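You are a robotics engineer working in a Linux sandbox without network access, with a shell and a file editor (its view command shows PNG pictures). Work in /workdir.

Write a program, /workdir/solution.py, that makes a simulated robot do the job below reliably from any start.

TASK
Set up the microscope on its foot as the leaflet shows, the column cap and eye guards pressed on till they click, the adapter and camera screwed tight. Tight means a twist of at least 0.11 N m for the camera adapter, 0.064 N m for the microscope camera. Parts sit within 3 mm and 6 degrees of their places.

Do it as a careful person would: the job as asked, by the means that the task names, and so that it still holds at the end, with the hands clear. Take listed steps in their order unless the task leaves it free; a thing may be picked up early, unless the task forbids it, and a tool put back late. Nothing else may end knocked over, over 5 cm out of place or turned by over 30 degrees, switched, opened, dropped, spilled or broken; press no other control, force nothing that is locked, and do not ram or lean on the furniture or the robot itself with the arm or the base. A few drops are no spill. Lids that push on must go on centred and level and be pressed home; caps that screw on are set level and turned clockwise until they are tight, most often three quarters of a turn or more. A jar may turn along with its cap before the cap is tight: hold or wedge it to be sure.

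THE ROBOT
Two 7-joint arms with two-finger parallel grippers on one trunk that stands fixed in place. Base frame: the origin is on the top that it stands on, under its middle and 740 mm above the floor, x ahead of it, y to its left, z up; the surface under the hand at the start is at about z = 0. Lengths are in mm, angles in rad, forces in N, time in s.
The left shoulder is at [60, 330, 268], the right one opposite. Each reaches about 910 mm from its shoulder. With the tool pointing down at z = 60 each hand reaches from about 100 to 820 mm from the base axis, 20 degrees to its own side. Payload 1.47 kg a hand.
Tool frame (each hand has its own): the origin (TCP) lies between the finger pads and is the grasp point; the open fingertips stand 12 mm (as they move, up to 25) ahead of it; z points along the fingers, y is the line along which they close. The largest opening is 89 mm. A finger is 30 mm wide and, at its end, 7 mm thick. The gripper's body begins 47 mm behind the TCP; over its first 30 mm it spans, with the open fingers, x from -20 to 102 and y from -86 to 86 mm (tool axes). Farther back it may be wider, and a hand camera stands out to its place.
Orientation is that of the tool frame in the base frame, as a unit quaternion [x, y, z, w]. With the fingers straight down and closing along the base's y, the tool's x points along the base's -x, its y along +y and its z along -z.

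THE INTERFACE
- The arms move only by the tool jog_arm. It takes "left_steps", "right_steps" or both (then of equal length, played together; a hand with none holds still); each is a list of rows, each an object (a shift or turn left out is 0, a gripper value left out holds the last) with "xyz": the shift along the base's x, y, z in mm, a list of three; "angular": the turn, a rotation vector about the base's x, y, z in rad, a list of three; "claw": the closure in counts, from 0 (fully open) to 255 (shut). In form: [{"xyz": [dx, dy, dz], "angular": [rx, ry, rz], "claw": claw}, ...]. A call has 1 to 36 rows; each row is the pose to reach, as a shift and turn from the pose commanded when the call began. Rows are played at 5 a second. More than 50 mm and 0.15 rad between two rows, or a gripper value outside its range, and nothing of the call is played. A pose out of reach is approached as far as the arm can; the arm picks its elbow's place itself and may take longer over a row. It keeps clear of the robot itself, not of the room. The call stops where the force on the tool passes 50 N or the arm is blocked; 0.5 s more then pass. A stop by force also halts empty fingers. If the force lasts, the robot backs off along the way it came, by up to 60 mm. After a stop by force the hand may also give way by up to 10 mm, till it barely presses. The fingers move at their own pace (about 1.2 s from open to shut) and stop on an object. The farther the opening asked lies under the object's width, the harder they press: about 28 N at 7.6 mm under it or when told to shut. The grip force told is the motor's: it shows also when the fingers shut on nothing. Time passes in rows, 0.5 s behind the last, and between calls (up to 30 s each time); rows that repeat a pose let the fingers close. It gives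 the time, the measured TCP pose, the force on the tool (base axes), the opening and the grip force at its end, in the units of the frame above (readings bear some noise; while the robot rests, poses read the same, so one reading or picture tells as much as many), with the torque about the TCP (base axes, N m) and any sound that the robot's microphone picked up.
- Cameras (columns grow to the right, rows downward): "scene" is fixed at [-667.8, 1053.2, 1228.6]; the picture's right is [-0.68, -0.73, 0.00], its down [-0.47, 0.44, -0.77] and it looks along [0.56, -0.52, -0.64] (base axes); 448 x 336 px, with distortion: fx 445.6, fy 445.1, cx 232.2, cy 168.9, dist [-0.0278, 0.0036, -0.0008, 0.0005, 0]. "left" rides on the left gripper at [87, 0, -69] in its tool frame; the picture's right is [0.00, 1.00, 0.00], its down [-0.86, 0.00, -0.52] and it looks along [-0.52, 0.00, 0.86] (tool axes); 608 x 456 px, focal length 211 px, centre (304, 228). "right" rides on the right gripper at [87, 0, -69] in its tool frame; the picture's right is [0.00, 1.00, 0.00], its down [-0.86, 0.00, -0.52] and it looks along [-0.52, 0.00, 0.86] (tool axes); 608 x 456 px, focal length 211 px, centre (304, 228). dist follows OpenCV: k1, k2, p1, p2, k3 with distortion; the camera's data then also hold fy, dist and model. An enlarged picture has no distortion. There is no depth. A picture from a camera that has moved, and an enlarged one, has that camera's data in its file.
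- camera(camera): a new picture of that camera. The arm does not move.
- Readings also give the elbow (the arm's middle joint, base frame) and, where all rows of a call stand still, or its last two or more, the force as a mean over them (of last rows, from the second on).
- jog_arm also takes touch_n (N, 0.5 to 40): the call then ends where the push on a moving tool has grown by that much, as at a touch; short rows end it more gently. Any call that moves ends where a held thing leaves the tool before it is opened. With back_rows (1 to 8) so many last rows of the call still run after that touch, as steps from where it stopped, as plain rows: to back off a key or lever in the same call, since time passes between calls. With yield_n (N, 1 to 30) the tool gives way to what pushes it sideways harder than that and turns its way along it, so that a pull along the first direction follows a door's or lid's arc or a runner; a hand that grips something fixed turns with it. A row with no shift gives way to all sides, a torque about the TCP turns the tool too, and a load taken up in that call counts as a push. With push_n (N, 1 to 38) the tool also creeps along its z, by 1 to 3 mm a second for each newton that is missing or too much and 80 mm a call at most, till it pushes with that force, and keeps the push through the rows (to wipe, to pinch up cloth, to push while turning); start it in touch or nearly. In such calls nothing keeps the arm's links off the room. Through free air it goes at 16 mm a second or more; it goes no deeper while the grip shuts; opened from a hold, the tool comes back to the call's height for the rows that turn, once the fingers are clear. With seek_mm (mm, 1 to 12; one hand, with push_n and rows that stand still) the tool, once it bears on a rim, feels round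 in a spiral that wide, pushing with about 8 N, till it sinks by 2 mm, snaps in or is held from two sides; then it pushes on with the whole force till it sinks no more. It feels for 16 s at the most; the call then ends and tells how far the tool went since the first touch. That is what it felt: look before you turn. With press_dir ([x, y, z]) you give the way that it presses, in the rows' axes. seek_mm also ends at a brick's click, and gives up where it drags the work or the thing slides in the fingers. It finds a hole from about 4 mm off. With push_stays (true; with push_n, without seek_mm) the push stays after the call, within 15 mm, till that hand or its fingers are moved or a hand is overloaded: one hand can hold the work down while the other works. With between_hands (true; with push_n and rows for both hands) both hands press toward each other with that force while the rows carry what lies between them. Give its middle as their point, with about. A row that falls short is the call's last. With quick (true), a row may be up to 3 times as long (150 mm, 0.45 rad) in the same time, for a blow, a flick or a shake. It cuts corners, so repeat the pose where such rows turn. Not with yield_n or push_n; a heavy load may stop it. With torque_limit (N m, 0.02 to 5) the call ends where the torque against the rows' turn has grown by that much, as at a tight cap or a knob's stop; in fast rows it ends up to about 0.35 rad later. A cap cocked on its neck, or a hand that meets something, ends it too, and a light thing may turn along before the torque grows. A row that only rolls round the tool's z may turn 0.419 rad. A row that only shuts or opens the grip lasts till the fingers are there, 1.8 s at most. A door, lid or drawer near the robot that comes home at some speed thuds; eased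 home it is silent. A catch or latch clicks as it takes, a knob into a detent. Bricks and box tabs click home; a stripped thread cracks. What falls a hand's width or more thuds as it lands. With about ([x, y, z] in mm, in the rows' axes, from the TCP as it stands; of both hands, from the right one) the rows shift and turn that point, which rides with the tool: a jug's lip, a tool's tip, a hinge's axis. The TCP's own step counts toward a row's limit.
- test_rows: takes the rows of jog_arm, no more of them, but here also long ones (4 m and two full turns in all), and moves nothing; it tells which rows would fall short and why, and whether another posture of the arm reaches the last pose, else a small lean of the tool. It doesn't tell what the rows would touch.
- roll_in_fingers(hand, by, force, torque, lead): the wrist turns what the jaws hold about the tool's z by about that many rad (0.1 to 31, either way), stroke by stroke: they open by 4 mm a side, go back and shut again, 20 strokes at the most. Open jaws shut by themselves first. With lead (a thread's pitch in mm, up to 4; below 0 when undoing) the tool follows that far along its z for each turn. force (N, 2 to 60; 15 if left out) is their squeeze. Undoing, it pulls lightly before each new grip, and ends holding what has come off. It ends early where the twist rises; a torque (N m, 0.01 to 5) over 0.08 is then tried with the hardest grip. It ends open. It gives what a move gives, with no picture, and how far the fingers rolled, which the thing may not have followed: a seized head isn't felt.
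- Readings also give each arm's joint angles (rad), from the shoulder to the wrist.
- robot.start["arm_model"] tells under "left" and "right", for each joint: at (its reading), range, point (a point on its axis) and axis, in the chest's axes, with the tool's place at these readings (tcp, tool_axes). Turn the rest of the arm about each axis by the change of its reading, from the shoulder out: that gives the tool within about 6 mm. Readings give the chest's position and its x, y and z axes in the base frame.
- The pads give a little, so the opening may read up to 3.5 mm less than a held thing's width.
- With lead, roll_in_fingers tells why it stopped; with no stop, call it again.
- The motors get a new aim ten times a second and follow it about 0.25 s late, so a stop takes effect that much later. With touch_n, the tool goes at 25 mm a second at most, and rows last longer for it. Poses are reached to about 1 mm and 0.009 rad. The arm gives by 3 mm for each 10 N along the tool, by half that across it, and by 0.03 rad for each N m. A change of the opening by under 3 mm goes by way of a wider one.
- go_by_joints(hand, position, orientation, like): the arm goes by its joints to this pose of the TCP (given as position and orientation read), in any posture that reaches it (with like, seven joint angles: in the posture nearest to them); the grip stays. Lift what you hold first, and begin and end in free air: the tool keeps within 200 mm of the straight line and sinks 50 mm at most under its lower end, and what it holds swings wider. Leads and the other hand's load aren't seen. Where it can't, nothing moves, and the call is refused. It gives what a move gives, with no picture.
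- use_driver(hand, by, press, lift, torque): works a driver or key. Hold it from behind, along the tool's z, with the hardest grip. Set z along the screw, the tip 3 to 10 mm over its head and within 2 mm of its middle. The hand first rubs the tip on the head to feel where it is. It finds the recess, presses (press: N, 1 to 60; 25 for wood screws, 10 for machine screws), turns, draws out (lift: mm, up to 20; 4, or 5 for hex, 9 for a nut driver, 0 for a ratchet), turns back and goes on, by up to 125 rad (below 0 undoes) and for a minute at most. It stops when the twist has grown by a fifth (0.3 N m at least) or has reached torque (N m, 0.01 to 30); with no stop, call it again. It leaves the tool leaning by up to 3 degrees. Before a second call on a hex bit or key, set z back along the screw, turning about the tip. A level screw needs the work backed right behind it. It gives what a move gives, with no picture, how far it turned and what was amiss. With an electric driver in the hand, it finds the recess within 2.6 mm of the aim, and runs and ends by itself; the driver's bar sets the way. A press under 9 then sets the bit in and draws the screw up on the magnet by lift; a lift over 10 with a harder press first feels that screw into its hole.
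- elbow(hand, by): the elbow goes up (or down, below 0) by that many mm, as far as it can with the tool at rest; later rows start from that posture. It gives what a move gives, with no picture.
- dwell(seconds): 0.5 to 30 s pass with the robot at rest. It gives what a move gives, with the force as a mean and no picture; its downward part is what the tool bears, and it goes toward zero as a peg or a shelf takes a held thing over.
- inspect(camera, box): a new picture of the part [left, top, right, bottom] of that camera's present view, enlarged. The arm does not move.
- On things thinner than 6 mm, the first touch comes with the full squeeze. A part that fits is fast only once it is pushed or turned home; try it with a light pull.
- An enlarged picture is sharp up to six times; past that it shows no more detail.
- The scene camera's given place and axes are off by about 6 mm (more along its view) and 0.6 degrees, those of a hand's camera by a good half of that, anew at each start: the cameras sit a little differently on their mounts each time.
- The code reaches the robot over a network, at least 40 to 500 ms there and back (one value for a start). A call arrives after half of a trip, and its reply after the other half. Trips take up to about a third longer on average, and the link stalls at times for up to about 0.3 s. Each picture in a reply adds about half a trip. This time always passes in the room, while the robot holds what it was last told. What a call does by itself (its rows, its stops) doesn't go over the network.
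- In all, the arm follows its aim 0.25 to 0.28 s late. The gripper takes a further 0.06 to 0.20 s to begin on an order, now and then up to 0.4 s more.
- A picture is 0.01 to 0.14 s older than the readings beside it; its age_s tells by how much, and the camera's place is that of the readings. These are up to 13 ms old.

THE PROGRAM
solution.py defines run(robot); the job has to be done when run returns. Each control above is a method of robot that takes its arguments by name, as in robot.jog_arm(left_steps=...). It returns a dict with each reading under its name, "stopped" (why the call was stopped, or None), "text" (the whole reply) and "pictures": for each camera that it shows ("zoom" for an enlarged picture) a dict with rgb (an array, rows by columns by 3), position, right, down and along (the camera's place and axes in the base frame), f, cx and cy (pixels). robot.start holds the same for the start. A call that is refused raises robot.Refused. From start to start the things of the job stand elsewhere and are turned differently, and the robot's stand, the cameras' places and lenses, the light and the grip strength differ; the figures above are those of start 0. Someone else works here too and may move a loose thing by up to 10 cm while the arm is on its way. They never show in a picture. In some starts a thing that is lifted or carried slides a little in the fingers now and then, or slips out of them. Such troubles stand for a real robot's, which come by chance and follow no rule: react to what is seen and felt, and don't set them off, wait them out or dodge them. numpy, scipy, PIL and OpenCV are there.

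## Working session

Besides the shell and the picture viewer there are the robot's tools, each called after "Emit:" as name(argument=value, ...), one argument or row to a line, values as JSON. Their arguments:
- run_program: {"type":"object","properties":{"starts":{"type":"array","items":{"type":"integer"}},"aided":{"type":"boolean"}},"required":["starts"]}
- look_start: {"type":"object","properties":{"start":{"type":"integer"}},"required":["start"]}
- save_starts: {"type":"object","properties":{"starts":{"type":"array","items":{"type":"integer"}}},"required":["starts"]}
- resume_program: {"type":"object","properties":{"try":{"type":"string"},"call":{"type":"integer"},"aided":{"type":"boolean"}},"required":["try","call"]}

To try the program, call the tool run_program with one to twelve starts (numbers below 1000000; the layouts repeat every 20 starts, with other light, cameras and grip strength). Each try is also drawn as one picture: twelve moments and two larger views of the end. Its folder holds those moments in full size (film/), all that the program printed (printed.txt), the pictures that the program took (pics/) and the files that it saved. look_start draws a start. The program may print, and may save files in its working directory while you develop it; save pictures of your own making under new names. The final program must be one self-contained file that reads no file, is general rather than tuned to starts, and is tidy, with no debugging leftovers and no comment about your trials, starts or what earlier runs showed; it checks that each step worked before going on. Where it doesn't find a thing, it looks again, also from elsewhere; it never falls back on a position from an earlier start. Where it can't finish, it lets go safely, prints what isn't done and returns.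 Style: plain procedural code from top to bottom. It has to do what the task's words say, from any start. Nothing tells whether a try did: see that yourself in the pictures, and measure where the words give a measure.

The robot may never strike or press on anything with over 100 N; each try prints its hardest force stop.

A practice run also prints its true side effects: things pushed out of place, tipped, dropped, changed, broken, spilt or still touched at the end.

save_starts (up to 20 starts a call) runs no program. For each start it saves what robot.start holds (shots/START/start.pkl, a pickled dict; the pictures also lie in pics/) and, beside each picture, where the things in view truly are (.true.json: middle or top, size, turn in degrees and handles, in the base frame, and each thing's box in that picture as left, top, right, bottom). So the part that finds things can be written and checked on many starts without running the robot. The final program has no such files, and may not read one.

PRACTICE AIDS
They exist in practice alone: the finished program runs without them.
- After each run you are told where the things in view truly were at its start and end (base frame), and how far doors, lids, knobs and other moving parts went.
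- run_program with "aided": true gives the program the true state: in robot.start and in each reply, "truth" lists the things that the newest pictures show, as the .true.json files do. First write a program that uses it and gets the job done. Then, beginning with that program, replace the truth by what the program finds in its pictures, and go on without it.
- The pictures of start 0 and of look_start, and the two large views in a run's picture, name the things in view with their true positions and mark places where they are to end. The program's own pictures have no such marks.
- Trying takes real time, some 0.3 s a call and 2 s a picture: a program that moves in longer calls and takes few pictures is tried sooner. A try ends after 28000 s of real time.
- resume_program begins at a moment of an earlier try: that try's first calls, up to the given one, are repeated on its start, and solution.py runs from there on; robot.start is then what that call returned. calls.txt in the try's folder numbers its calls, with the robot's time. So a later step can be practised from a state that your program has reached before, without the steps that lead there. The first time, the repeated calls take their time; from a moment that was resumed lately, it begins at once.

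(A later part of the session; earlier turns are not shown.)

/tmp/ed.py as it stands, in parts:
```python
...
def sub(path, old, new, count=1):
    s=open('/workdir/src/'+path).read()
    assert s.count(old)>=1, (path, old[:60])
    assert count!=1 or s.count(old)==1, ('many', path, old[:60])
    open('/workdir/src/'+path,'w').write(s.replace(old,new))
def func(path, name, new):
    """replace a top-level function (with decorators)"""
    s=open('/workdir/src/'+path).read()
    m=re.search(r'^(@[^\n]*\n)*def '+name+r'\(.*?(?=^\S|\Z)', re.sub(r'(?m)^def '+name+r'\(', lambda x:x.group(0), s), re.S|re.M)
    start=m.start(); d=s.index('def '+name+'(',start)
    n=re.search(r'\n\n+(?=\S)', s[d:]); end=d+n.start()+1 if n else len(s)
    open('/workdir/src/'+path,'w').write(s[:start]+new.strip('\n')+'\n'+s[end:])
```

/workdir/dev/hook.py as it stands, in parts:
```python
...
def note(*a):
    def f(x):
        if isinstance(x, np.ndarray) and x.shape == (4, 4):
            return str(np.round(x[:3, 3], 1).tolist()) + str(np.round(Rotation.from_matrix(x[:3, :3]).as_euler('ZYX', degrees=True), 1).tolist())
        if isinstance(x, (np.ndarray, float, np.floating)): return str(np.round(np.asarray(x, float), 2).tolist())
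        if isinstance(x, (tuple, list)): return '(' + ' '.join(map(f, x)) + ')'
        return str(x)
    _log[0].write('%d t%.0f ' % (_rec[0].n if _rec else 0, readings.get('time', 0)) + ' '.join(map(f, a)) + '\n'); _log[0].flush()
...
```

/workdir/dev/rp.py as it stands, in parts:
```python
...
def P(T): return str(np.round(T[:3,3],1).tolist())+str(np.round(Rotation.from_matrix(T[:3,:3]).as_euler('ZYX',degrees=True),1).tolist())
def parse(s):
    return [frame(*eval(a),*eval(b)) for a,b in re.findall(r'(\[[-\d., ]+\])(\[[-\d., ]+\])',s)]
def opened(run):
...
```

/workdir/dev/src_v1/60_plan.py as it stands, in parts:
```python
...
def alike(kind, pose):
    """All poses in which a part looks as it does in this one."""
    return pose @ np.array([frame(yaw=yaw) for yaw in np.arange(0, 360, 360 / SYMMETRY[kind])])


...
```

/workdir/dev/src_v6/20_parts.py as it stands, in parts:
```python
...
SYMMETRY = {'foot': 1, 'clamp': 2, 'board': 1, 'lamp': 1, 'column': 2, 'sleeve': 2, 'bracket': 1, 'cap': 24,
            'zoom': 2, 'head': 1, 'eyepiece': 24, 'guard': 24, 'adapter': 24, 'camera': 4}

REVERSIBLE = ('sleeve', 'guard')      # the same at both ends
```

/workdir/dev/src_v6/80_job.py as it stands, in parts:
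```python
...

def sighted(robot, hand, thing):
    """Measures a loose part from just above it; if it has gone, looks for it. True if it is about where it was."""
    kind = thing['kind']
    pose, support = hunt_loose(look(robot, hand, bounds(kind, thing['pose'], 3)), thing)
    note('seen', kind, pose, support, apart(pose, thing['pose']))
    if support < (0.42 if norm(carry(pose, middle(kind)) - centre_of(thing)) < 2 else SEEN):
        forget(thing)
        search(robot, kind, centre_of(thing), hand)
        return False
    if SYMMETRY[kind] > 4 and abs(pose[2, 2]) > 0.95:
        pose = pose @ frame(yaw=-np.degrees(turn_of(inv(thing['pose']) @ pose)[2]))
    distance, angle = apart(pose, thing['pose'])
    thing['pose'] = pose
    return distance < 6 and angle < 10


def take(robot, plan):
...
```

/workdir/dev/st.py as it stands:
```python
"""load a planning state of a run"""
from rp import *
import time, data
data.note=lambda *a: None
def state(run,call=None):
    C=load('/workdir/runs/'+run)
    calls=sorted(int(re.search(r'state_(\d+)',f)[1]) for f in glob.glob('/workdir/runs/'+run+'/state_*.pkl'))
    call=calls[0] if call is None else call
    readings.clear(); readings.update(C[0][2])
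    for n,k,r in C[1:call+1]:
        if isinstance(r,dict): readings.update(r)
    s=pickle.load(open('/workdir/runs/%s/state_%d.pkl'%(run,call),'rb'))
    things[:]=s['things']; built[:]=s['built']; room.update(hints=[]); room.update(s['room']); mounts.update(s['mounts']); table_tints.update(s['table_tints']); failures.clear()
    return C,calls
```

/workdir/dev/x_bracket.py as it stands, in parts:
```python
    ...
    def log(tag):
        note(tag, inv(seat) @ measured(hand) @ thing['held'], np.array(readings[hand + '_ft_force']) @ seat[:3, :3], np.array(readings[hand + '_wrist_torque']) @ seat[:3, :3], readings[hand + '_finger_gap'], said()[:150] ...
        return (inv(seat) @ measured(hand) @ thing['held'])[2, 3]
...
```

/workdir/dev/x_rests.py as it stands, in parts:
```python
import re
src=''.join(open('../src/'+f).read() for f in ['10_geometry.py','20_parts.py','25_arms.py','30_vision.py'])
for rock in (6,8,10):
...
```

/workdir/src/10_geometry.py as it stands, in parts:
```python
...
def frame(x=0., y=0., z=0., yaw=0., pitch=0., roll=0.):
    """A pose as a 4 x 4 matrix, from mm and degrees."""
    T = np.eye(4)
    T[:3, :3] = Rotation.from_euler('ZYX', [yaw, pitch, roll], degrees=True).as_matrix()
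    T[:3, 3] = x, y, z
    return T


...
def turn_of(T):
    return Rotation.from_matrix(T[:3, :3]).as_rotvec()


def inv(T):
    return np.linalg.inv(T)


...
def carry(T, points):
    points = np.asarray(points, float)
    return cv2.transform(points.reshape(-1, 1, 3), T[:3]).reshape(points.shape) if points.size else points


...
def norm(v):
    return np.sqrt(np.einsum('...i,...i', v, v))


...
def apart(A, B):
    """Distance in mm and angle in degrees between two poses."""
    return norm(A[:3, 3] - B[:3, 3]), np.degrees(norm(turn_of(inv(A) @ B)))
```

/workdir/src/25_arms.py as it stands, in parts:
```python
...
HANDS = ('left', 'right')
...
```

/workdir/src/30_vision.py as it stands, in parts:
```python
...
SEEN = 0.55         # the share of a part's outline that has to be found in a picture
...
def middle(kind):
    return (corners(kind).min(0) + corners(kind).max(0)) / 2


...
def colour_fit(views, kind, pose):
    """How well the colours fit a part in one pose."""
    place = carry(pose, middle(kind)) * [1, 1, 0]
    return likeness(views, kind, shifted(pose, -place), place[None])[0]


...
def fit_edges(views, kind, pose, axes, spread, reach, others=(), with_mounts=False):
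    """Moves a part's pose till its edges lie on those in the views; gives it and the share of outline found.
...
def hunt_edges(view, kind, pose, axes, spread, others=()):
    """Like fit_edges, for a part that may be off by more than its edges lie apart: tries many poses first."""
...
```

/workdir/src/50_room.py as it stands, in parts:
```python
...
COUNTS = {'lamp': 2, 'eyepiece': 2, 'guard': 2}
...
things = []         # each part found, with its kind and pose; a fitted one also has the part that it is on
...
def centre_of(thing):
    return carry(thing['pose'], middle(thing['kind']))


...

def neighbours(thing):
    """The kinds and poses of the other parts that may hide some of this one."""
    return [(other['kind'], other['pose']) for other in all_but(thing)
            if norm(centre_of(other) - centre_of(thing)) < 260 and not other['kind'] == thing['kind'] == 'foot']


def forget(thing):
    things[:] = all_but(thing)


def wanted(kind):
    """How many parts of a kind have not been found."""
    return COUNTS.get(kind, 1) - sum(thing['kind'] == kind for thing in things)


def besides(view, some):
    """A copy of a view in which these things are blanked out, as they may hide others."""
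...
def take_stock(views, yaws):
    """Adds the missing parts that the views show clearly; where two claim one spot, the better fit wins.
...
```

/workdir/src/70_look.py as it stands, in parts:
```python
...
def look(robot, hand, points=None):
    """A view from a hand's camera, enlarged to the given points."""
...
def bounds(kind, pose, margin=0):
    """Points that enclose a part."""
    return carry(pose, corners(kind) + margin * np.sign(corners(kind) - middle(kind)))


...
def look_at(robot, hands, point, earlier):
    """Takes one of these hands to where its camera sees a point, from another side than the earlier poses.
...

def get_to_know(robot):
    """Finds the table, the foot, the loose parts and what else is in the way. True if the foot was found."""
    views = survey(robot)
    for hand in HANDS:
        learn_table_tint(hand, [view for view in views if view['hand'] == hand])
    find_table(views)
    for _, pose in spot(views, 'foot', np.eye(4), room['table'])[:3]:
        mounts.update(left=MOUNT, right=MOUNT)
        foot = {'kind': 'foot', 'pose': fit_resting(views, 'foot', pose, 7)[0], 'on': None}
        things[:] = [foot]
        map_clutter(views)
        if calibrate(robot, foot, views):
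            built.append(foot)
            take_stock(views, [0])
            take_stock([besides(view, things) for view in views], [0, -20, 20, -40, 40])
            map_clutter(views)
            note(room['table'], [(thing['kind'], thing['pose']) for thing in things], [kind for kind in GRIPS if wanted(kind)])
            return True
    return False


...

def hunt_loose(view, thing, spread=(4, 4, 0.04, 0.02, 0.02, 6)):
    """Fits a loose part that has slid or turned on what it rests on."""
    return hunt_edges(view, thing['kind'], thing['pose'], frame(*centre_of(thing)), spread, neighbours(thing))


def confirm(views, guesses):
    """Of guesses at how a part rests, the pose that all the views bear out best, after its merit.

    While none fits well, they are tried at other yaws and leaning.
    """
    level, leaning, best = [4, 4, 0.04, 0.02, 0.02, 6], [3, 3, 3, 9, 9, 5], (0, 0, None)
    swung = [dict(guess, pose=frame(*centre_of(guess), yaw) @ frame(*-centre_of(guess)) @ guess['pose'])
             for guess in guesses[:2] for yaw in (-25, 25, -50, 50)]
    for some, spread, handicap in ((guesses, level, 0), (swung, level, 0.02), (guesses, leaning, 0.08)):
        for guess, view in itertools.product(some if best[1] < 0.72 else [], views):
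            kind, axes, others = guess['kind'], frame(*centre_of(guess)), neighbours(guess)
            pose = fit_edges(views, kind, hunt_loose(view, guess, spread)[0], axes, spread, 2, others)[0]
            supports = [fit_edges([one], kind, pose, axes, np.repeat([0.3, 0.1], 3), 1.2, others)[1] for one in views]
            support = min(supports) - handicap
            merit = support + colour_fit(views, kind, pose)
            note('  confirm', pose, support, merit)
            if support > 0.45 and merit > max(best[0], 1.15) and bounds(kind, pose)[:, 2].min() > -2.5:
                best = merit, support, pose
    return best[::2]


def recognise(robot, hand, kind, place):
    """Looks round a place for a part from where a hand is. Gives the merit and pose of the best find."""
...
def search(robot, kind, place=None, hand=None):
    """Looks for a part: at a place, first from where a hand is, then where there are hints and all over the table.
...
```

```bash
cd /workdir/dev && cp -r ../src src_v7 && python - <<'E'
from ed import *
sub('20_parts.py','''REVERSIBLE = ('sleeve', 'guard')      # the same at both ends
''','''REVERSIBLE = ('sleeve', 'guard')      # the same at both ends
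ALIKE = ('cap', 'guard')              # hard to tell apart from afar
''')
func('50_room.py','neighbours','''
def neighbours(thing):
    """The kinds and poses of the other parts that may hide some of this one."""
    return [(other['kind'], other['pose']) for other in things
            if 1 < norm(centre_of(other) - centre_of(thing)) < 260 and not other['kind'] == thing['kind'] == 'foot']
''')
func('50_room.py','wanted','''
def wanted(kind):
    """True if a part of this kind is still to be found."""
    return sum(thing['kind'] == kind for thing in things) < COUNTS.get(kind, 1)
''')
sub('70_look.py','''            take_stock(views, [0])
            take_stock([besides(view, things) for view in views], [0, -20, 20, -40, 40])
''','''            for yaws in ([0], [0, -20, 20, -40, 40]):
                count = len(things)
                take_stock([besides(view, things) for view in views], yaws)
                tell_apart(robot, things[count:])
''')
sub('70_look.py','''def hunt_loose(view, thing, spread=(4, 4, 0.04, 0.02, 0.02, 6)):
    """Fits a loose part that has slid or turned on what it rests on."""
    return hunt_edges(view, thing['kind'], thing['pose'], frame(*centre_of(thing)), spread, neighbours(thing))


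''','')
sub('70_look.py','''def get_to_know(robot):''','''def hunt_loose(view, thing, spread=(4, 4, 0.04, 0.02, 0.02, 6)):
    """Fits a loose part that has slid or turned on what it rests on."""
    return hunt_edges(view, thing['kind'], thing['pose'], frame(*centre_of(thing)), spread, neighbours(thing))


def identify(robot, hand, thing):
    """The kind, pose and support of a loose part in an enlarged view; it may turn out to be its look-alike."""
    view = look(robot, hand, bounds(thing['kind'], thing['pose'], 3))
    fits = [(kind, *hunt_loose(view, dict(thing, kind=kind)))
            for kind in (ALIKE if thing['kind'] in ALIKE else [thing['kind']])]
    note('identify', thing['kind'], fits)
    return max(fits, key=lambda fit: fit[2] + 0.05 * (fit[0] == thing['kind']))


def tell_apart(robot, some):
    """Checks from close by which kind each look-alike among these parts is."""
    for thing in some:
        hand = thing['kind'] in ALIKE and look_at(robot, HANDS, centre_of(thing), [])
        if hand:
            kind, pose, support = identify(robot, hand, thing)
            if support > SEEN:
                thing.update(kind=kind, pose=pose)


def get_to_know(robot):''')
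func('80_job.py','sighted','''
def sighted(robot, hand, thing):
    """Measures a loose part from just above it; if it has gone, looks for it. True if it is much as it was thought."""
    kind, pose, support = identify(robot, hand, thing)
    note('seen', kind, pose, support, apart(pose, thing['pose']))
    if support < (0.42 if norm(carry(pose, middle(kind)) - centre_of(thing)) < 2 else SEEN):
        forget(thing)
        search(robot, thing['kind'], centre_of(thing), hand)
        return False
    if SYMMETRY[kind] > 4 and abs(pose[2, 2]) > 0.95:
        pose = pose @ frame(yaw=-np.degrees(turn_of(inv(thing['pose']) @ pose)[2]))
    distance, angle = apart(pose, thing['pose'])
    as_thought = kind == thing['kind'] and distance < 6 and angle < 10
    thing.update(kind=kind, pose=pose)
    return as_thought
''')
E
grep -n "neighbours(" ../src/*.py
cat > x7.py <<'E'
# close views of caps and guards in past runs: support of both kinds
from st import *
import os
for run in sorted(os.listdir('../runs'))[::-1][int(sys.argv[1])::2]:
    if run[:3] not in ('030','028','026') or not os.path.exists('../runs/%s/log.txt'%run): continue
    C,L,view=opened(run); out=[]
    for l in L:
        m=re.match(r'(\d+) t\d+ seen (cap|guard) ',l)
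        if m:
            T=parse(l)[0]; v=view(int(m[1])); things[:]=[]
            out.append('%s%s %.2f/%.2f'%(m[2],'' if T[2,2]>0.9 else '*',*[hunt_loose(v,{'kind':k,'pose':T})[1] for k in ALIKE]))
    print(run,out,flush=True)
E
python x7.py 0 > /tmp/a0 & python x7.py 1 > /tmp/a1; wait; sort /tmp/a0 /tmp/a1 | tr -d "'"
```

```text
../src/50_room.py:45:def neighbours(thing):
../src/50_room.py:81:                fits = [fit_resting(views, kind, pose @ frame(yaw=yaw), 4, neighbours(thing)) for yaw in yaws]
../src/70_look.py:152:    return hunt_edges(view, thing['kind'], thing['pose'], frame(*centre_of(thing)), spread, neighbours(thing))
../src/70_look.py:225:            kind, axes, others = guess['kind'], frame(*centre_of(guess)), neighbours(guess)
../src/70_look.py:298:                                   neighbours(part))
../src/70_look.py:326:        fits.append(hunt_edges(view, thing['kind'], pose, axes, spread, neighbours(thing)))
026_start100 []
026_start101 [cap 0.94/0.36, guard 0.47/0.94, guard 0.49/0.95]
026_start102 [cap 0.91/0.29, guard 0.57/0.94, guard 0.39/0.93, guard 0.53/0.92]
026_start103 [cap 0.89/0.41, guard 0.57/0.95, guard 0.32/0.95]
026_start104 [cap 0.92/0.34, guard 0.55/0.94, guard 0.45/0.94, guard 0.53/0.94]
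026_start105 [cap 0.89/0.36, guard 0.38/0.95, guard 0.37/0.92, guard 0.42/0.84]
026_start106 []
026_start107 [cap 0.92/0.40, guard 0.55/0.92, guard 0.42/0.85, guard 0.52/0.94]
026_start108 [cap 0.23/0.13, cap 0.22/0.17, cap 0.91/0.33, guard 0.48/0.95, guard 0.38/0.93, guard 0.52/0.95]
026_start109 [cap 0.85/0.31, guard 0.39/0.93, guard 0.40/0.94, guard 0.40/0.89, guard 0.53/0.93, guard 0.49/0.94]
026_start110 [cap 0.91/0.33, guard 0.54/0.94, guard 0.50/0.93]
026_start111 [cap 0.91/0.31, guard 0.57/0.94, guard 0.41/0.93]
028_start120 [cap 0.92/0.39, guard 0.55/0.94, guard 0.37/0.90, guard 0.49/0.94]
028_start122 [cap 0.82/0.33, guard 0.36/0.93, guard 0.44/0.92, guard 0.48/0.94]
028_start126 [cap 0.93/0.28, cap 0.90/0.29, guard 0.50/0.95, guard 0.40/0.93, guard 0.49/0.93]
028_start128 [cap 0.89/0.33, guard 0.54/0.93, guard 0.43/0.93, guard 0.36/0.93]
028_start133 [cap 0.89/0.34, cap 0.00/0.07, cap 0.92/0.37, guard 0.42/0.94, guard 0.56/0.94, guard 0.56/0.93]
028_start135 [cap 0.91/0.42]
030_start140 [cap 0.90/0.31, guard 0.44/0.95, guard 0.39/0.92, guard 0.16/0.12, guard 0.45/0.94, guard 0.39/0.95]
030_start141 [cap 0.54/0.94, cap 0.49/0.93, cap 0.93/0.27, guard 0.49/0.95, guard 0.48/0.94]
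030_start143 [cap 0.90/0.31, guard 0.50/0.95, guard 0.39/0.90]
030_start144 [cap 0.87/0.37, guard 0.51/0.95, guard 0.39/0.93, guard 0.54/0.95]
030_start146 [cap 0.91/0.39, cap 0.93/0.38, guard 0.43/0.95, guard 0.45/0.94, guard 0.50/0.93]
030_start147 [cap 0.90/0.35, guard 0.46/0.95, guard 0.42/0.91, guard 0.55/0.65]
030_start148 [cap 0.52/0.94, cap 0.92/0.31, guard 0.38/0.94, guard 0.56/0.89, guard 0.55/0.94]
030_start149 [cap 0.88/0.38, guard 0.52/0.94, guard 0.42/0.89, guard 0.55/0.95]
030_start150 [cap 0.94/0.28, guard 0.41/0.95, guard 0.54/0.93]
030_start151 [cap 0.89/0.37, guard 0.46/0.95, guard 0.37/0.91]
030_start152 [cap 0.93/0.28, cap 0.92/0.32, guard 0.51/0.91, guard 0.52/0.92]
030_start155 [cap 0.90/0.48, guard 0.56/0.95, guard 0.38/0.94, guard 0.50/0.95]
```

```bash
cd /workdir/dev && python - <<'E'
from ed import *
func('70_look.py','confirm','''
def confirm(views, guesses):
    """Of guesses at how a part rests, the pose that all the views bear out best, after its merit.

    While none fits well, they are tried farther off, at other yaws and leaning.
    """
    swung = [dict(guess, pose=frame(*centre_of(guess), yaw) @ frame(*-centre_of(guess)) @ guess['pose'])
             for guess in guesses[:2] for yaw in (0, -25, 25, -50, 50)]
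    best = 0, 0, None
    for some, spread, handicap in ((guesses, [4, 4, 0.04, 0.02, 0.02, 6], 0), (swung, [16, 16, 0.04, 0.02, 0.02, 7], 0),
                                   (guesses, [3, 3, 3, 9, 9, 5], 0.08)):
        for guess, view in itertools.product(some if best[1] < 0.72 else [], views):
            kind, axes, others = guess['kind'], frame(*centre_of(guess)), neighbours(guess)
            pose = fit_edges(views, kind, hunt_loose(view, guess, spread)[0], axes, spread, 2, others)[0]
            supports = [fit_edges([one], kind, pose, axes, np.repeat([0.3, 0.1], 3), 1.2, others)[1] for one in views]
            support = min(supports) - handicap
            merit = support + colour_fit(views, kind, pose)
            note('  confirm', pose, support, merit)
            if support > 0.45 and merit > max(best[0], 1.15) and bounds(kind, pose)[:, 2].min() > -2.5:
                best = merit, support, pose
    return best[::2]
''')
E
cat > x3.py <<'E'
from st import *
data.note=lambda *a: print(P(a[1]),np.round(a[2:],2)) if a[3]>1.0 else 0
run,a,b=sys.argv[1],int(sys.argv[2]),int(sys.argv[3])
C,L,view=opened(run)
state(run)
things[:]=[t for t in things if t['kind']!='column']
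near=[{'kind':'column','pose':T} for T in parse([l for l in L if l.startswith('%d '%a) and 'recognise' in l][0]) if T[2,2]>-0.5]
t=time.time()
m,p=confirm([view(a),view(b)],near[:4]); print(run,m,p is not None and P(p), time.time()-t)
E
python x3.py 030_start146 93 100 > /tmp/a0 & python x3.py 028_start126 73 80; wait; cat /tmp/a0; python x3.py 030_start146 238 245
```

```text
[37.1, 223.9, -0.0][98.2, -0.0, 0.0] [0.54 1.15]
[37.2, 223.9, -0.0][98.2, -0.0, -0.0] [0.54 1.15]
[46.4, 217.5, 0.0][45.4, 0.0, -0.0] [0.78 1.49]
[46.4, 216.4, -0.0][43.7, 0.0, 0.0] [0.77 1.52]
[46.6, 215.6, -0.0][157.1, -0.0, -0.0] [0.59 1.28]
[45.7, 220.9, -0.0][143.2, 0.0, -0.0] [0.48 1.15]
[46.8, 214.2, -0.0][-19.1, -0.0, -0.0] [0.57 1.23]
[46.8, 214.3, -0.0][-19.5, 0.0, -0.0] [0.57 1.21]
[45.4, 202.9, -0.0][9.9, -0.0, 0.0] [0.44 1.02]
[46.4, 216.2, 0.0][43.7, 0.0, 0.0] [0.77 1.52]
028_start126 1.5243526053213867 [46.4, 216.4, -0.0][43.7, 0.0, 0.0] 13.442918539047241
[77.9, 247.1, 0.0][43.0, 0.0, 0.0] [0.48 1.06]
[46.6, 215.1, -0.0][50.0, -0.0, 0.0] [0.36 1.11]
[47.1, 217.4, 0.0][42.5, -0.0, 0.0] [0.8  1.58]
[47.0, 217.3, 0.0][42.5, 0.0, 0.0] [0.79 1.58]
[47.0, 217.4, -0.1][42.5, 0.0, 0.1] [0.8  1.57]
[49.8, 218.6, 0.0][49.1, 0.0, -0.0] [0.4  1.09]
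[47.1, 217.4, 0.0][42.4, -0.0, -0.0] [0.8  1.58]
[54.1, 224.3, 0.0][44.7, 0.0, 0.0] [0.48 1.16]
[50.3, 214.7, -0.0][25.1, 0.0, 0.0] [0.4  1.02]
030_start146 1.5823302412640774 [47.1, 217.4, 0.0][42.4, -0.0, -0.0] 16.928028106689453
[46.2, 216.7, 0.0][41.4, -0.0, 0.0] [0.69 1.33]
[46.1, 216.6, 0.1][41.4, 0.0, 0.0] [0.69 1.34]
[44.0, 217.8, 0.0][39.2, 0.0, -0.0] [0.43 1.04]
030_start146 1.3410630700525559 [46.1, 216.6, 0.1][41.4, 0.0, 0.0] 15.767024278640747
```

View /workdir/runs/030_start141/film.png

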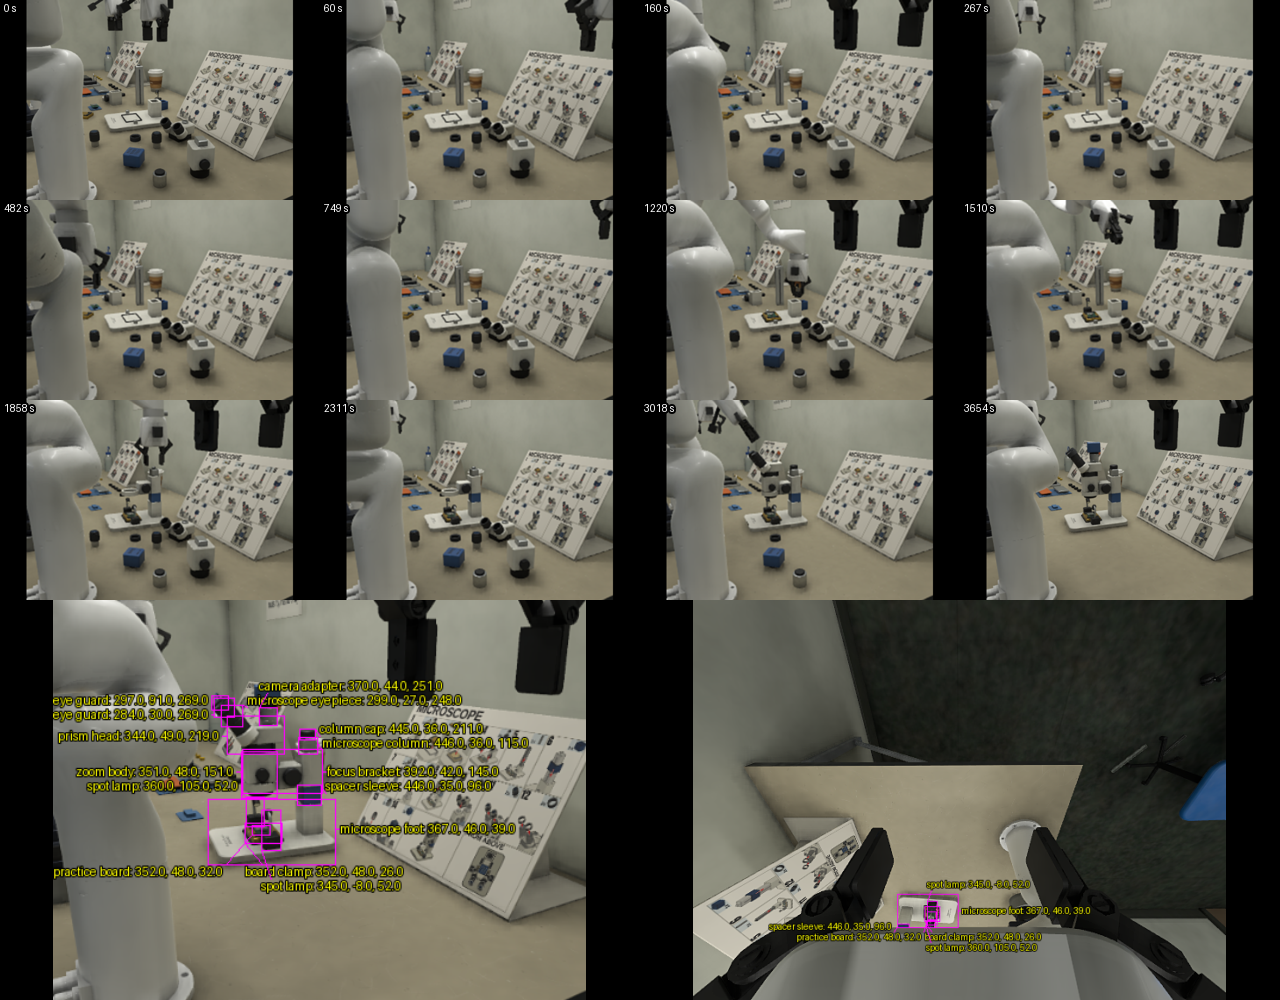

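```bash
cd /workdir/dev && for s in 141 152 144 151 155 146; do echo "== $s"; awk '/ STEP 9 /{p=1} p' ../runs/030_start$s/log.txt | grep -E " STEP |seated (zoom|head)|measured (zoom|head)" | sed -E 's/^[0-9]+ t[0-9]+ +//' | awk '/^STEP/{printf "\n%s:", $3; next} {match($0,/\]\[[-0-9.]+/); y=substr($0,RSTART+2,RLENGTH-2); if ($NF>0.55) printf " %s-%s %s", substr($1,1,1),$2,y}' ; echo; done
```

```text
== 141

zoom: s-zoom 0.3
head: m-zoom 0.0 m-zoom -0.4 s-head 0.7
eyepiece: m-zoom 1.2 m-head -1.0 m-zoom -0.6 m-head 0.3
eyepiece: m-zoom 0.1 m-head 0.1 m-zoom 0.1 m-head -0.2
guard: m-head 0.1 m-head -0.1
guard: m-head -0.1 m-head -0.3
adapter: m-head 0.3 m-head -2.5
camera: m-head -0.3 m-head -2.0
== 152

zoom: s-zoom -0.3
head: m-zoom -0.0 m-zoom 0.1 s-head 0.1
eyepiece: m-zoom -1.3 m-head 1.3 m-zoom 0.8 m-head -0.6
eyepiece: m-zoom 1.1 m-head -0.6 m-zoom 0.9 m-head -1.2
guard: m-head 0.1 m-head 0.4
guard: m-head -0.1 m-head 0.2
adapter: m-head 0.2 m-zoom -0.8 m-head -4.9
camera: m-head 0.1 m-head 0.5
== 144

zoom: s-zoom -3.1
head: m-zoom -0.5 m-zoom 0.1 s-head 0.3
eyepiece: m-zoom 0.2 m-head -0.1 m-zoom -0.3 m-head 0.8
eyepiece: m-head -0.0 m-zoom -0.5 m-head 0.5
guard: m-head -0.2 m-head 0.5
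guard: m-head 0.2 m-head -0.7
adapter: m-head -0.0 m-head -0.6
camera: m-head 0.2 m-head 1.2
== 151

zoom: s-zoom 0.1
head: m-zoom 0.9 m-zoom -0.3 s-head 0.1
eyepiece: m-head 0.0 m-zoom -1.2 m-head 1.7
eyepiece: m-zoom 2.0 m-head -1.9 m-zoom -0.8 m-head 0.6
guard: m-head 0.1 m-head -0.3
guard: m-head -0.0 m-head 0.0
adapter: m-head 0.1 m-zoom 1.5 m-head -4.2
camera: m-head -0.0 m-head -1.9
== 155

zoom: s-zoom 0.5
head: m-zoom -0.2 m-zoom 0.6 s-head -0.5
eyepiece: m-zoom -0.0 m-head 0.1 m-zoom -0.6 m-head 0.5
eyepiece: m-zoom 0.2 m-head -0.1 m-zoom -1.0 m-head 0.6
guard: m-head -0.1 m-head 0.2
guard: m-head 0.0 m-head -0.3
adapter: m-head 0.0 m-head 0.6
camera: m-head -0.0 m-head -0.6
== 146

zoom: s-zoom -0.1
head: m-zoom -0.9 m-zoom 0.8 s-head -0.0
eyepiece: m-head -0.0 m-zoom -0.5 m-head 1.1
eyepiece: m-head 0.1 m-head -0.1
guard: m-head 0.0 m-head 0.1
guard: m-head -0.1 m-head -0.3
adapter: m-head 0.1 m-head -0.6
camera: m-head 0.1 m-head 1.2
```

```bash
cd /workdir/dev && for s in 152 151 155; do grep -E " STEP 1[56] " ../runs/030_start$s/log.txt | cut -c1-40; grep " turned " ../runs/030_start$s/log.txt | grep -B1 "torque grew" | cut -c1-170; done; sed -i 's/play(robot, hand, poses, push_n=5, torque_limit/play(robot, hand, poses, push_n=14, torque_limit/' ../src/80_job.py; ls ../runs/030_start152 | grep state | tr '\n' ' '
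```

```text
414 t1015 STEP 15 adapter 06:45:07 cpu 2
488 t1218 STEP 16 camera 06:50:57 cpu 31
474 t1185 turned 178.94 935.66 [387.9, -40.9, 266.1][-107.7, 4.5, -179.1] [-0.04, 0.21, 0.03] [-0.6, 1.8, 4.5] (0.52 -5.58) 
480 t1203 turned 145.61 1081.27 [387.7, -41.3, 266.4][-73.3, 3.4, -177.9] [0.05, 0.18, -0.01] [-0.4, 0.3, 0.8] (1.22 -5.06) stopped in row 13 (right hand): the torque gre
485 t1215 turned 1.77 1083.03 [388.9, -42.7, 266.1][104.8, -1.8, 178.1] [-0.05, 0.16, 0.02] [-0.2, 0.5, 0.9] (4.19 -1.92) stopped in row 3 (right hand): the torque grew b
--
536 t1359 turned 178.85 925.57 [389.9, -42.9, 301.1][-109.1, 1.7, 179.1] [-0.29, -0.19, 0.03] [0.4, -1.9, 5.5] (0.52 -5.58) 
542 t1378 turned 143.7 1069.26 [390.2, -43.4, 300.9][-72.7, 2.1, -179.5] [-0.04, 0.01, -0.07] [-0.5, 0.4, 0.0] (1.22 -4.89) stopped in row 12 (right hand): the torque gre
547 t1390 turned 2.62 1071.88 [390.3, -41.9, 301.2][104.3, -2.2, 179.2] [-0.02, 0.02, -0.04] [-1.3, -1.5, 0.8] (4.19 -1.92) stopped in row 3 (right hand): the torque grew
490 t1098 STEP 15 adapter 06:47:28 cpu 3
551 t1267 STEP 16 camera 06:52:18 cpu 33
538 t1238 turned 178.71 993.78 [259.2, -258.6, 270.0][-88.0, -1.6, 178.7] [-0.07, 0.14, 0.03] [2.1, 0.5, 5.1] (1.4 -6.28) 
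543 t1253 turned 79.11 1072.9 [258.5, -260.1, 269.6][12.5, 0.4, 179.7] [0.02, 0.05, -0.03] [-1.2, -0.6, 0.9] (3.14 -5.06) stopped in row 18 (right hand): the torque grew 
548 t1264 turned 1.85 1074.75 [259.9, -259.8, 268.9][-169.6, -2.3, -180.0] [-0.03, -0.01, -0.06] [-0.2, -0.6, 1.2] (6.28 -1.92) stopped in row 3 (right hand): the torque 
--
594 t1392 turned 178.74 894.37 [261.4, -256.8, 309.6][-175.0, -1.7, -180.0] [-0.01, 0.04, 0.02] [-0.8, -1.3, 5.0] (0.52 -6.28) 
600 t1413 turned 178.74 1073.11 [260.3, -256.2, 309.9][-173.7, -1.6, -179.7] [0.02, -0.01, 0.07] [-1.3, 0.0, 1.5] (0.52 -6.28) stopped in row 19 (right hand): the torque 
605 t1424 turned 1.49 1074.6 [260.2, -256.8, 311.0][4.9, 0.7, -180.0] [-0.02, 0.0, -0.1] [0.6, -0.6, 0.9] (3.66 -5.24) stopped in row 2 (right hand): the torque grew by t
356 t782 STEP 15 adapter 06:39:20 cpu 22
421 t950 STEP 16 camera 06:44:17 cpu 234
408 t923 turned 178.94 1022.34 [375.1, -250.4, 268.5][147.6, 1.5, 179.8] [0.07, 0.05, 0.02] [-3.2, 0.3, 5.9] (0.35 -6.28) 
413 t937 turned 65.83 1088.17 [375.5, -250.0, 268.1][-98.4, -0.2, -179.1] [0.01, -0.02, -0.06] [-1.8, -0.5, 0.3] (2.44 -6.28) stopped in row 15 (right hand): the torque g
418 t947 turned 3.65 1091.82 [374.6, -250.2, 268.5][78.1, 0.9, 178.7] [0.02, -0.02, -0.06] [-1.5, 0.4, 1.0] (5.58 -3.32) stopped in row 3 (right hand): the torque grew by
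--
471 t1094 turned 178.7 1013.45 [371.6, -251.3, 301.9][152.3, 1.2, 179.0] [-0.06, 0.16, 0.01] [2.0, 1.3, 5.5] (0.52 -6.28) 
476 t1107 turned 56.26 1069.71 [373.1, -252.0, 302.0][-84.2, -0.5, -178.9] [0.03, 0.03, -0.09] [0.4, 1.0, 0.5] (2.79 -6.11) stopped in row 13 (right hand): the torque gre
481 t1118 turned 1.46 1071.17 [373.0, -249.0, 301.5][94.1, 0.5, 178.3] [0.0, 0.01, -0.07] [0.3, -0.6, 1.1] (5.76 -2.97) stopped in row 2 (right hand): the torque grew by 
state_120.pkl state_140.pkl state_158.pkl state_177.pkl state_197.pkl state_245.pkl state_283.pkl state_306.pkl state_328.pkl state_356.pkl state_377.pkl state_397.pkl state_414.pkl state_488.pkl state_67.pkl state_87.pkl 
```

```bash
cd /workdir && ls && ls dev && diff -r src dev/src_v7 | head -300
```

```text
__pycache__
dev
pics
runs
shots
solution.py
src
start0
v
a.py
base0.py
c1.py
c2.py
c3.py
c4.py
c5.py
c6.py
c7.py
c8.py
cal.py
cal2.py
cal3.py
cal4.py
calib.py
calls.py
cams0.pkl
data.py
e1.py
e2.py
e3.py
e3b.py
e4.py
e5.py
e6.py
ed.py
final.sh
geo.py
grid.py
h1.py
h2.py
hook.py
inv
inv.py
inv2.py
inv3.py
inv4.py
inv5.py
k1.py
layouts.pkl
lg.py
lint.py
ln.py
ln2.py
ln3.py
mk.sh
models0.py
oldik.py
ov.py
pics.py
r1.py
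r2.py
r3.py
rc.py
rec.py
replay_old.py
rp.py
rp_015_start14.pkl
rp_015_start18.pkl
s1.py
s2.py
s3.py
s4.py
s5.py
s6.py
sheet.py
src_v1
src_v2
src_v3
src_v4
src_v5
src_v5a
src_v6
src_v7
st.py
st1.py
st2.py
state_18_268.pkl
sv.py
sv2.py
t_reach.py
t_survey.py
x1.py
x2.py
x3.py
x4.py
x5.py
x6.py
x7.py
x_bracket.py
x_drop.py
x_guard.py
x_post.py
x_reach.py
x_rests.py
x_under.py
diff -r src/20_parts.py dev/src_v7/20_parts.py
115d114
< ALIKE = ('cap', 'guard')              # hard to tell apart from afar
diff -r src/50_room.py dev/src_v7/50_room.py
47,48c47,48
<     return [(other['kind'], other['pose']) for other in things
<             if 1 < norm(centre_of(other) - centre_of(thing)) < 260 and not other['kind'] == thing['kind'] == 'foot']
---
>     return [(other['kind'], other['pose']) for other in all_but(thing)
>             if norm(centre_of(other) - centre_of(thing)) < 260 and not other['kind'] == thing['kind'] == 'foot']
56,57c56,57
<     """True if a part of this kind is still to be found."""
<     return sum(thing['kind'] == kind for thing in things) < COUNTS.get(kind, 1)
---
>     """How many parts of a kind have not been found."""
>     return COUNTS.get(kind, 1) - sum(thing['kind'] == kind for thing in things)
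diff -r src/70_look.py dev/src_v7/70_look.py
150,173d149
< def hunt_loose(view, thing, spread=(4, 4, 0.04, 0.02, 0.02, 6)):
<     """Fits a loose part that has slid or turned on what it rests on."""
<     return hunt_edges(view, thing['kind'], thing['pose'], frame(*centre_of(thing)), spread, neighbours(thing))
< 
< 
< def identify(robot, hand, thing):
<     """The kind, pose and support of a loose part in an enlarged view; it may turn out to be its look-alike."""
<     view = look(robot, hand, bounds(thing['kind'], thing['pose'], 3))
<     fits = [(kind, *hunt_loose(view, dict(thing, kind=kind)))
<             for kind in (ALIKE if thing['kind'] in ALIKE else [thing['kind']])]
<     note('identify', thing['kind'], fits)
<     return max(fits, key=lambda fit: fit[2] + 0.05 * (fit[0] == thing['kind']))
< 
< 
< def tell_apart(robot, some):
<     """Checks from close by which kind each look-alike among these parts is."""
<     for thing in some:
<         hand = thing['kind'] in ALIKE and look_at(robot, HANDS, centre_of(thing), [])
<         if hand:
<             kind, pose, support = identify(robot, hand, thing)
<             if support > SEEN:
<                 thing.update(kind=kind, pose=pose)
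< 
< 
187,190c163,164
<             for yaws in ([0], [0, -20, 20, -40, 40]):
<                 count = len(things)
<                 take_stock([besides(view, things) for view in views], yaws)
<                 tell_apart(robot, things[count:])
---
>             take_stock(views, [0])
>             take_stock([besides(view, things) for view in views], [0, -20, 20, -40, 40])
214a189,193
> def hunt_loose(view, thing, spread=(4, 4, 0.04, 0.02, 0.02, 6)):
>     """Fits a loose part that has slid or turned on what it rests on."""
>     return hunt_edges(view, thing['kind'], thing['pose'], frame(*centre_of(thing)), spread, neighbours(thing))
> 
> 
218c197
<     While none fits well, they are tried farther off, at other yaws and leaning.
---
>     While none fits well, they are tried at other yaws and leaning.
219a199
>     level, leaning, best = [4, 4, 0.04, 0.02, 0.02, 6], [3, 3, 3, 9, 9, 5], (0, 0, None)
221,224c201,202
<              for guess in guesses[:2] for yaw in (0, -25, 25, -50, 50)]
<     best = 0, 0, None
<     for some, spread, handicap in ((guesses, [4, 4, 0.04, 0.02, 0.02, 6], 0), (swung, [16, 16, 0.04, 0.02, 0.02, 7], 0),
<                                    (guesses, [3, 3, 3, 9, 9, 5], 0.08)):
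---
>              for guess in guesses[:2] for yaw in (-25, 25, -50, 50)]
>     for some, spread, handicap in ((guesses, level, 0), (swung, level, 0.02), (guesses, leaning, 0.08)):
diff -r src/80_job.py dev/src_v7/80_job.py
20,21c20,22
<     """Measures a loose part from just above it; if it has gone, looks for it. True if it is much as it was thought."""
<     kind, pose, support = identify(robot, hand, thing)
---
>     """Measures a loose part from just above it; if it has gone, looks for it. True if it is about where it was."""
>     kind = thing['kind']
>     pose, support = hunt_loose(look(robot, hand, bounds(kind, thing['pose'], 3)), thing)
25c26
<         search(robot, thing['kind'], centre_of(thing), hand)
---
>         search(robot, kind, centre_of(thing), hand)
30,32c31,32
<     as_thought = kind == thing['kind'] and distance < 6 and angle < 10
<     thing.update(kind=kind, pose=pose)
<     return as_thought
---
>     thing['pose'] = pose
>     return distance < 6 and angle < 10
159c159
<         play(robot, hand, poses, push_n=14, torque_limit=step['torque'])
---
>         play(robot, hand, poses, push_n=5, torque_limit=step['torque'])
```

```bash
cd /workdir && cat dev/mk.sh dev/final.sh && ls runs | tail -30
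```

```text
#!/bin/bash
# mk.sh [state file] [stop at len(built)] [extra.py]
cd /workdir; { cat src/*.py; [ -n "$1" ] && echo "STATE = '/workdir/$1'"; [ -n "$2" ] && echo "STOP = $2"; [ -n "$3" ] && cat $3; cat dev/hook.py; } > solution.py; python -m py_compile solution.py && python -m pyflakes solution.py 2>/dev/null | head
#!/bin/bash
cd /workdir; cat src/*.py | grep -v '^ *note(' > solution.py; python -m py_compile solution.py && python -m pyflakes solution.py 2>/dev/null | head; grep -n "note\|said\|where(hand" solution.py | grep -v "np.where"; awk 'length($0)>120 {print FNR": "length($0)}' solution.py; wc -l solution.py
026_start102
026_start103
026_start104
026_start105
026_start106
026_start107
026_start108
026_start109
026_start110
026_start111
027_start106
028_start120
028_start122
028_start126
028_start128
028_start133
028_start135
029_start120
030_start140
030_start141
030_start143
030_start144
030_start146
030_start147
030_start148
030_start149
030_start150
030_start151
030_start152
030_start155
```

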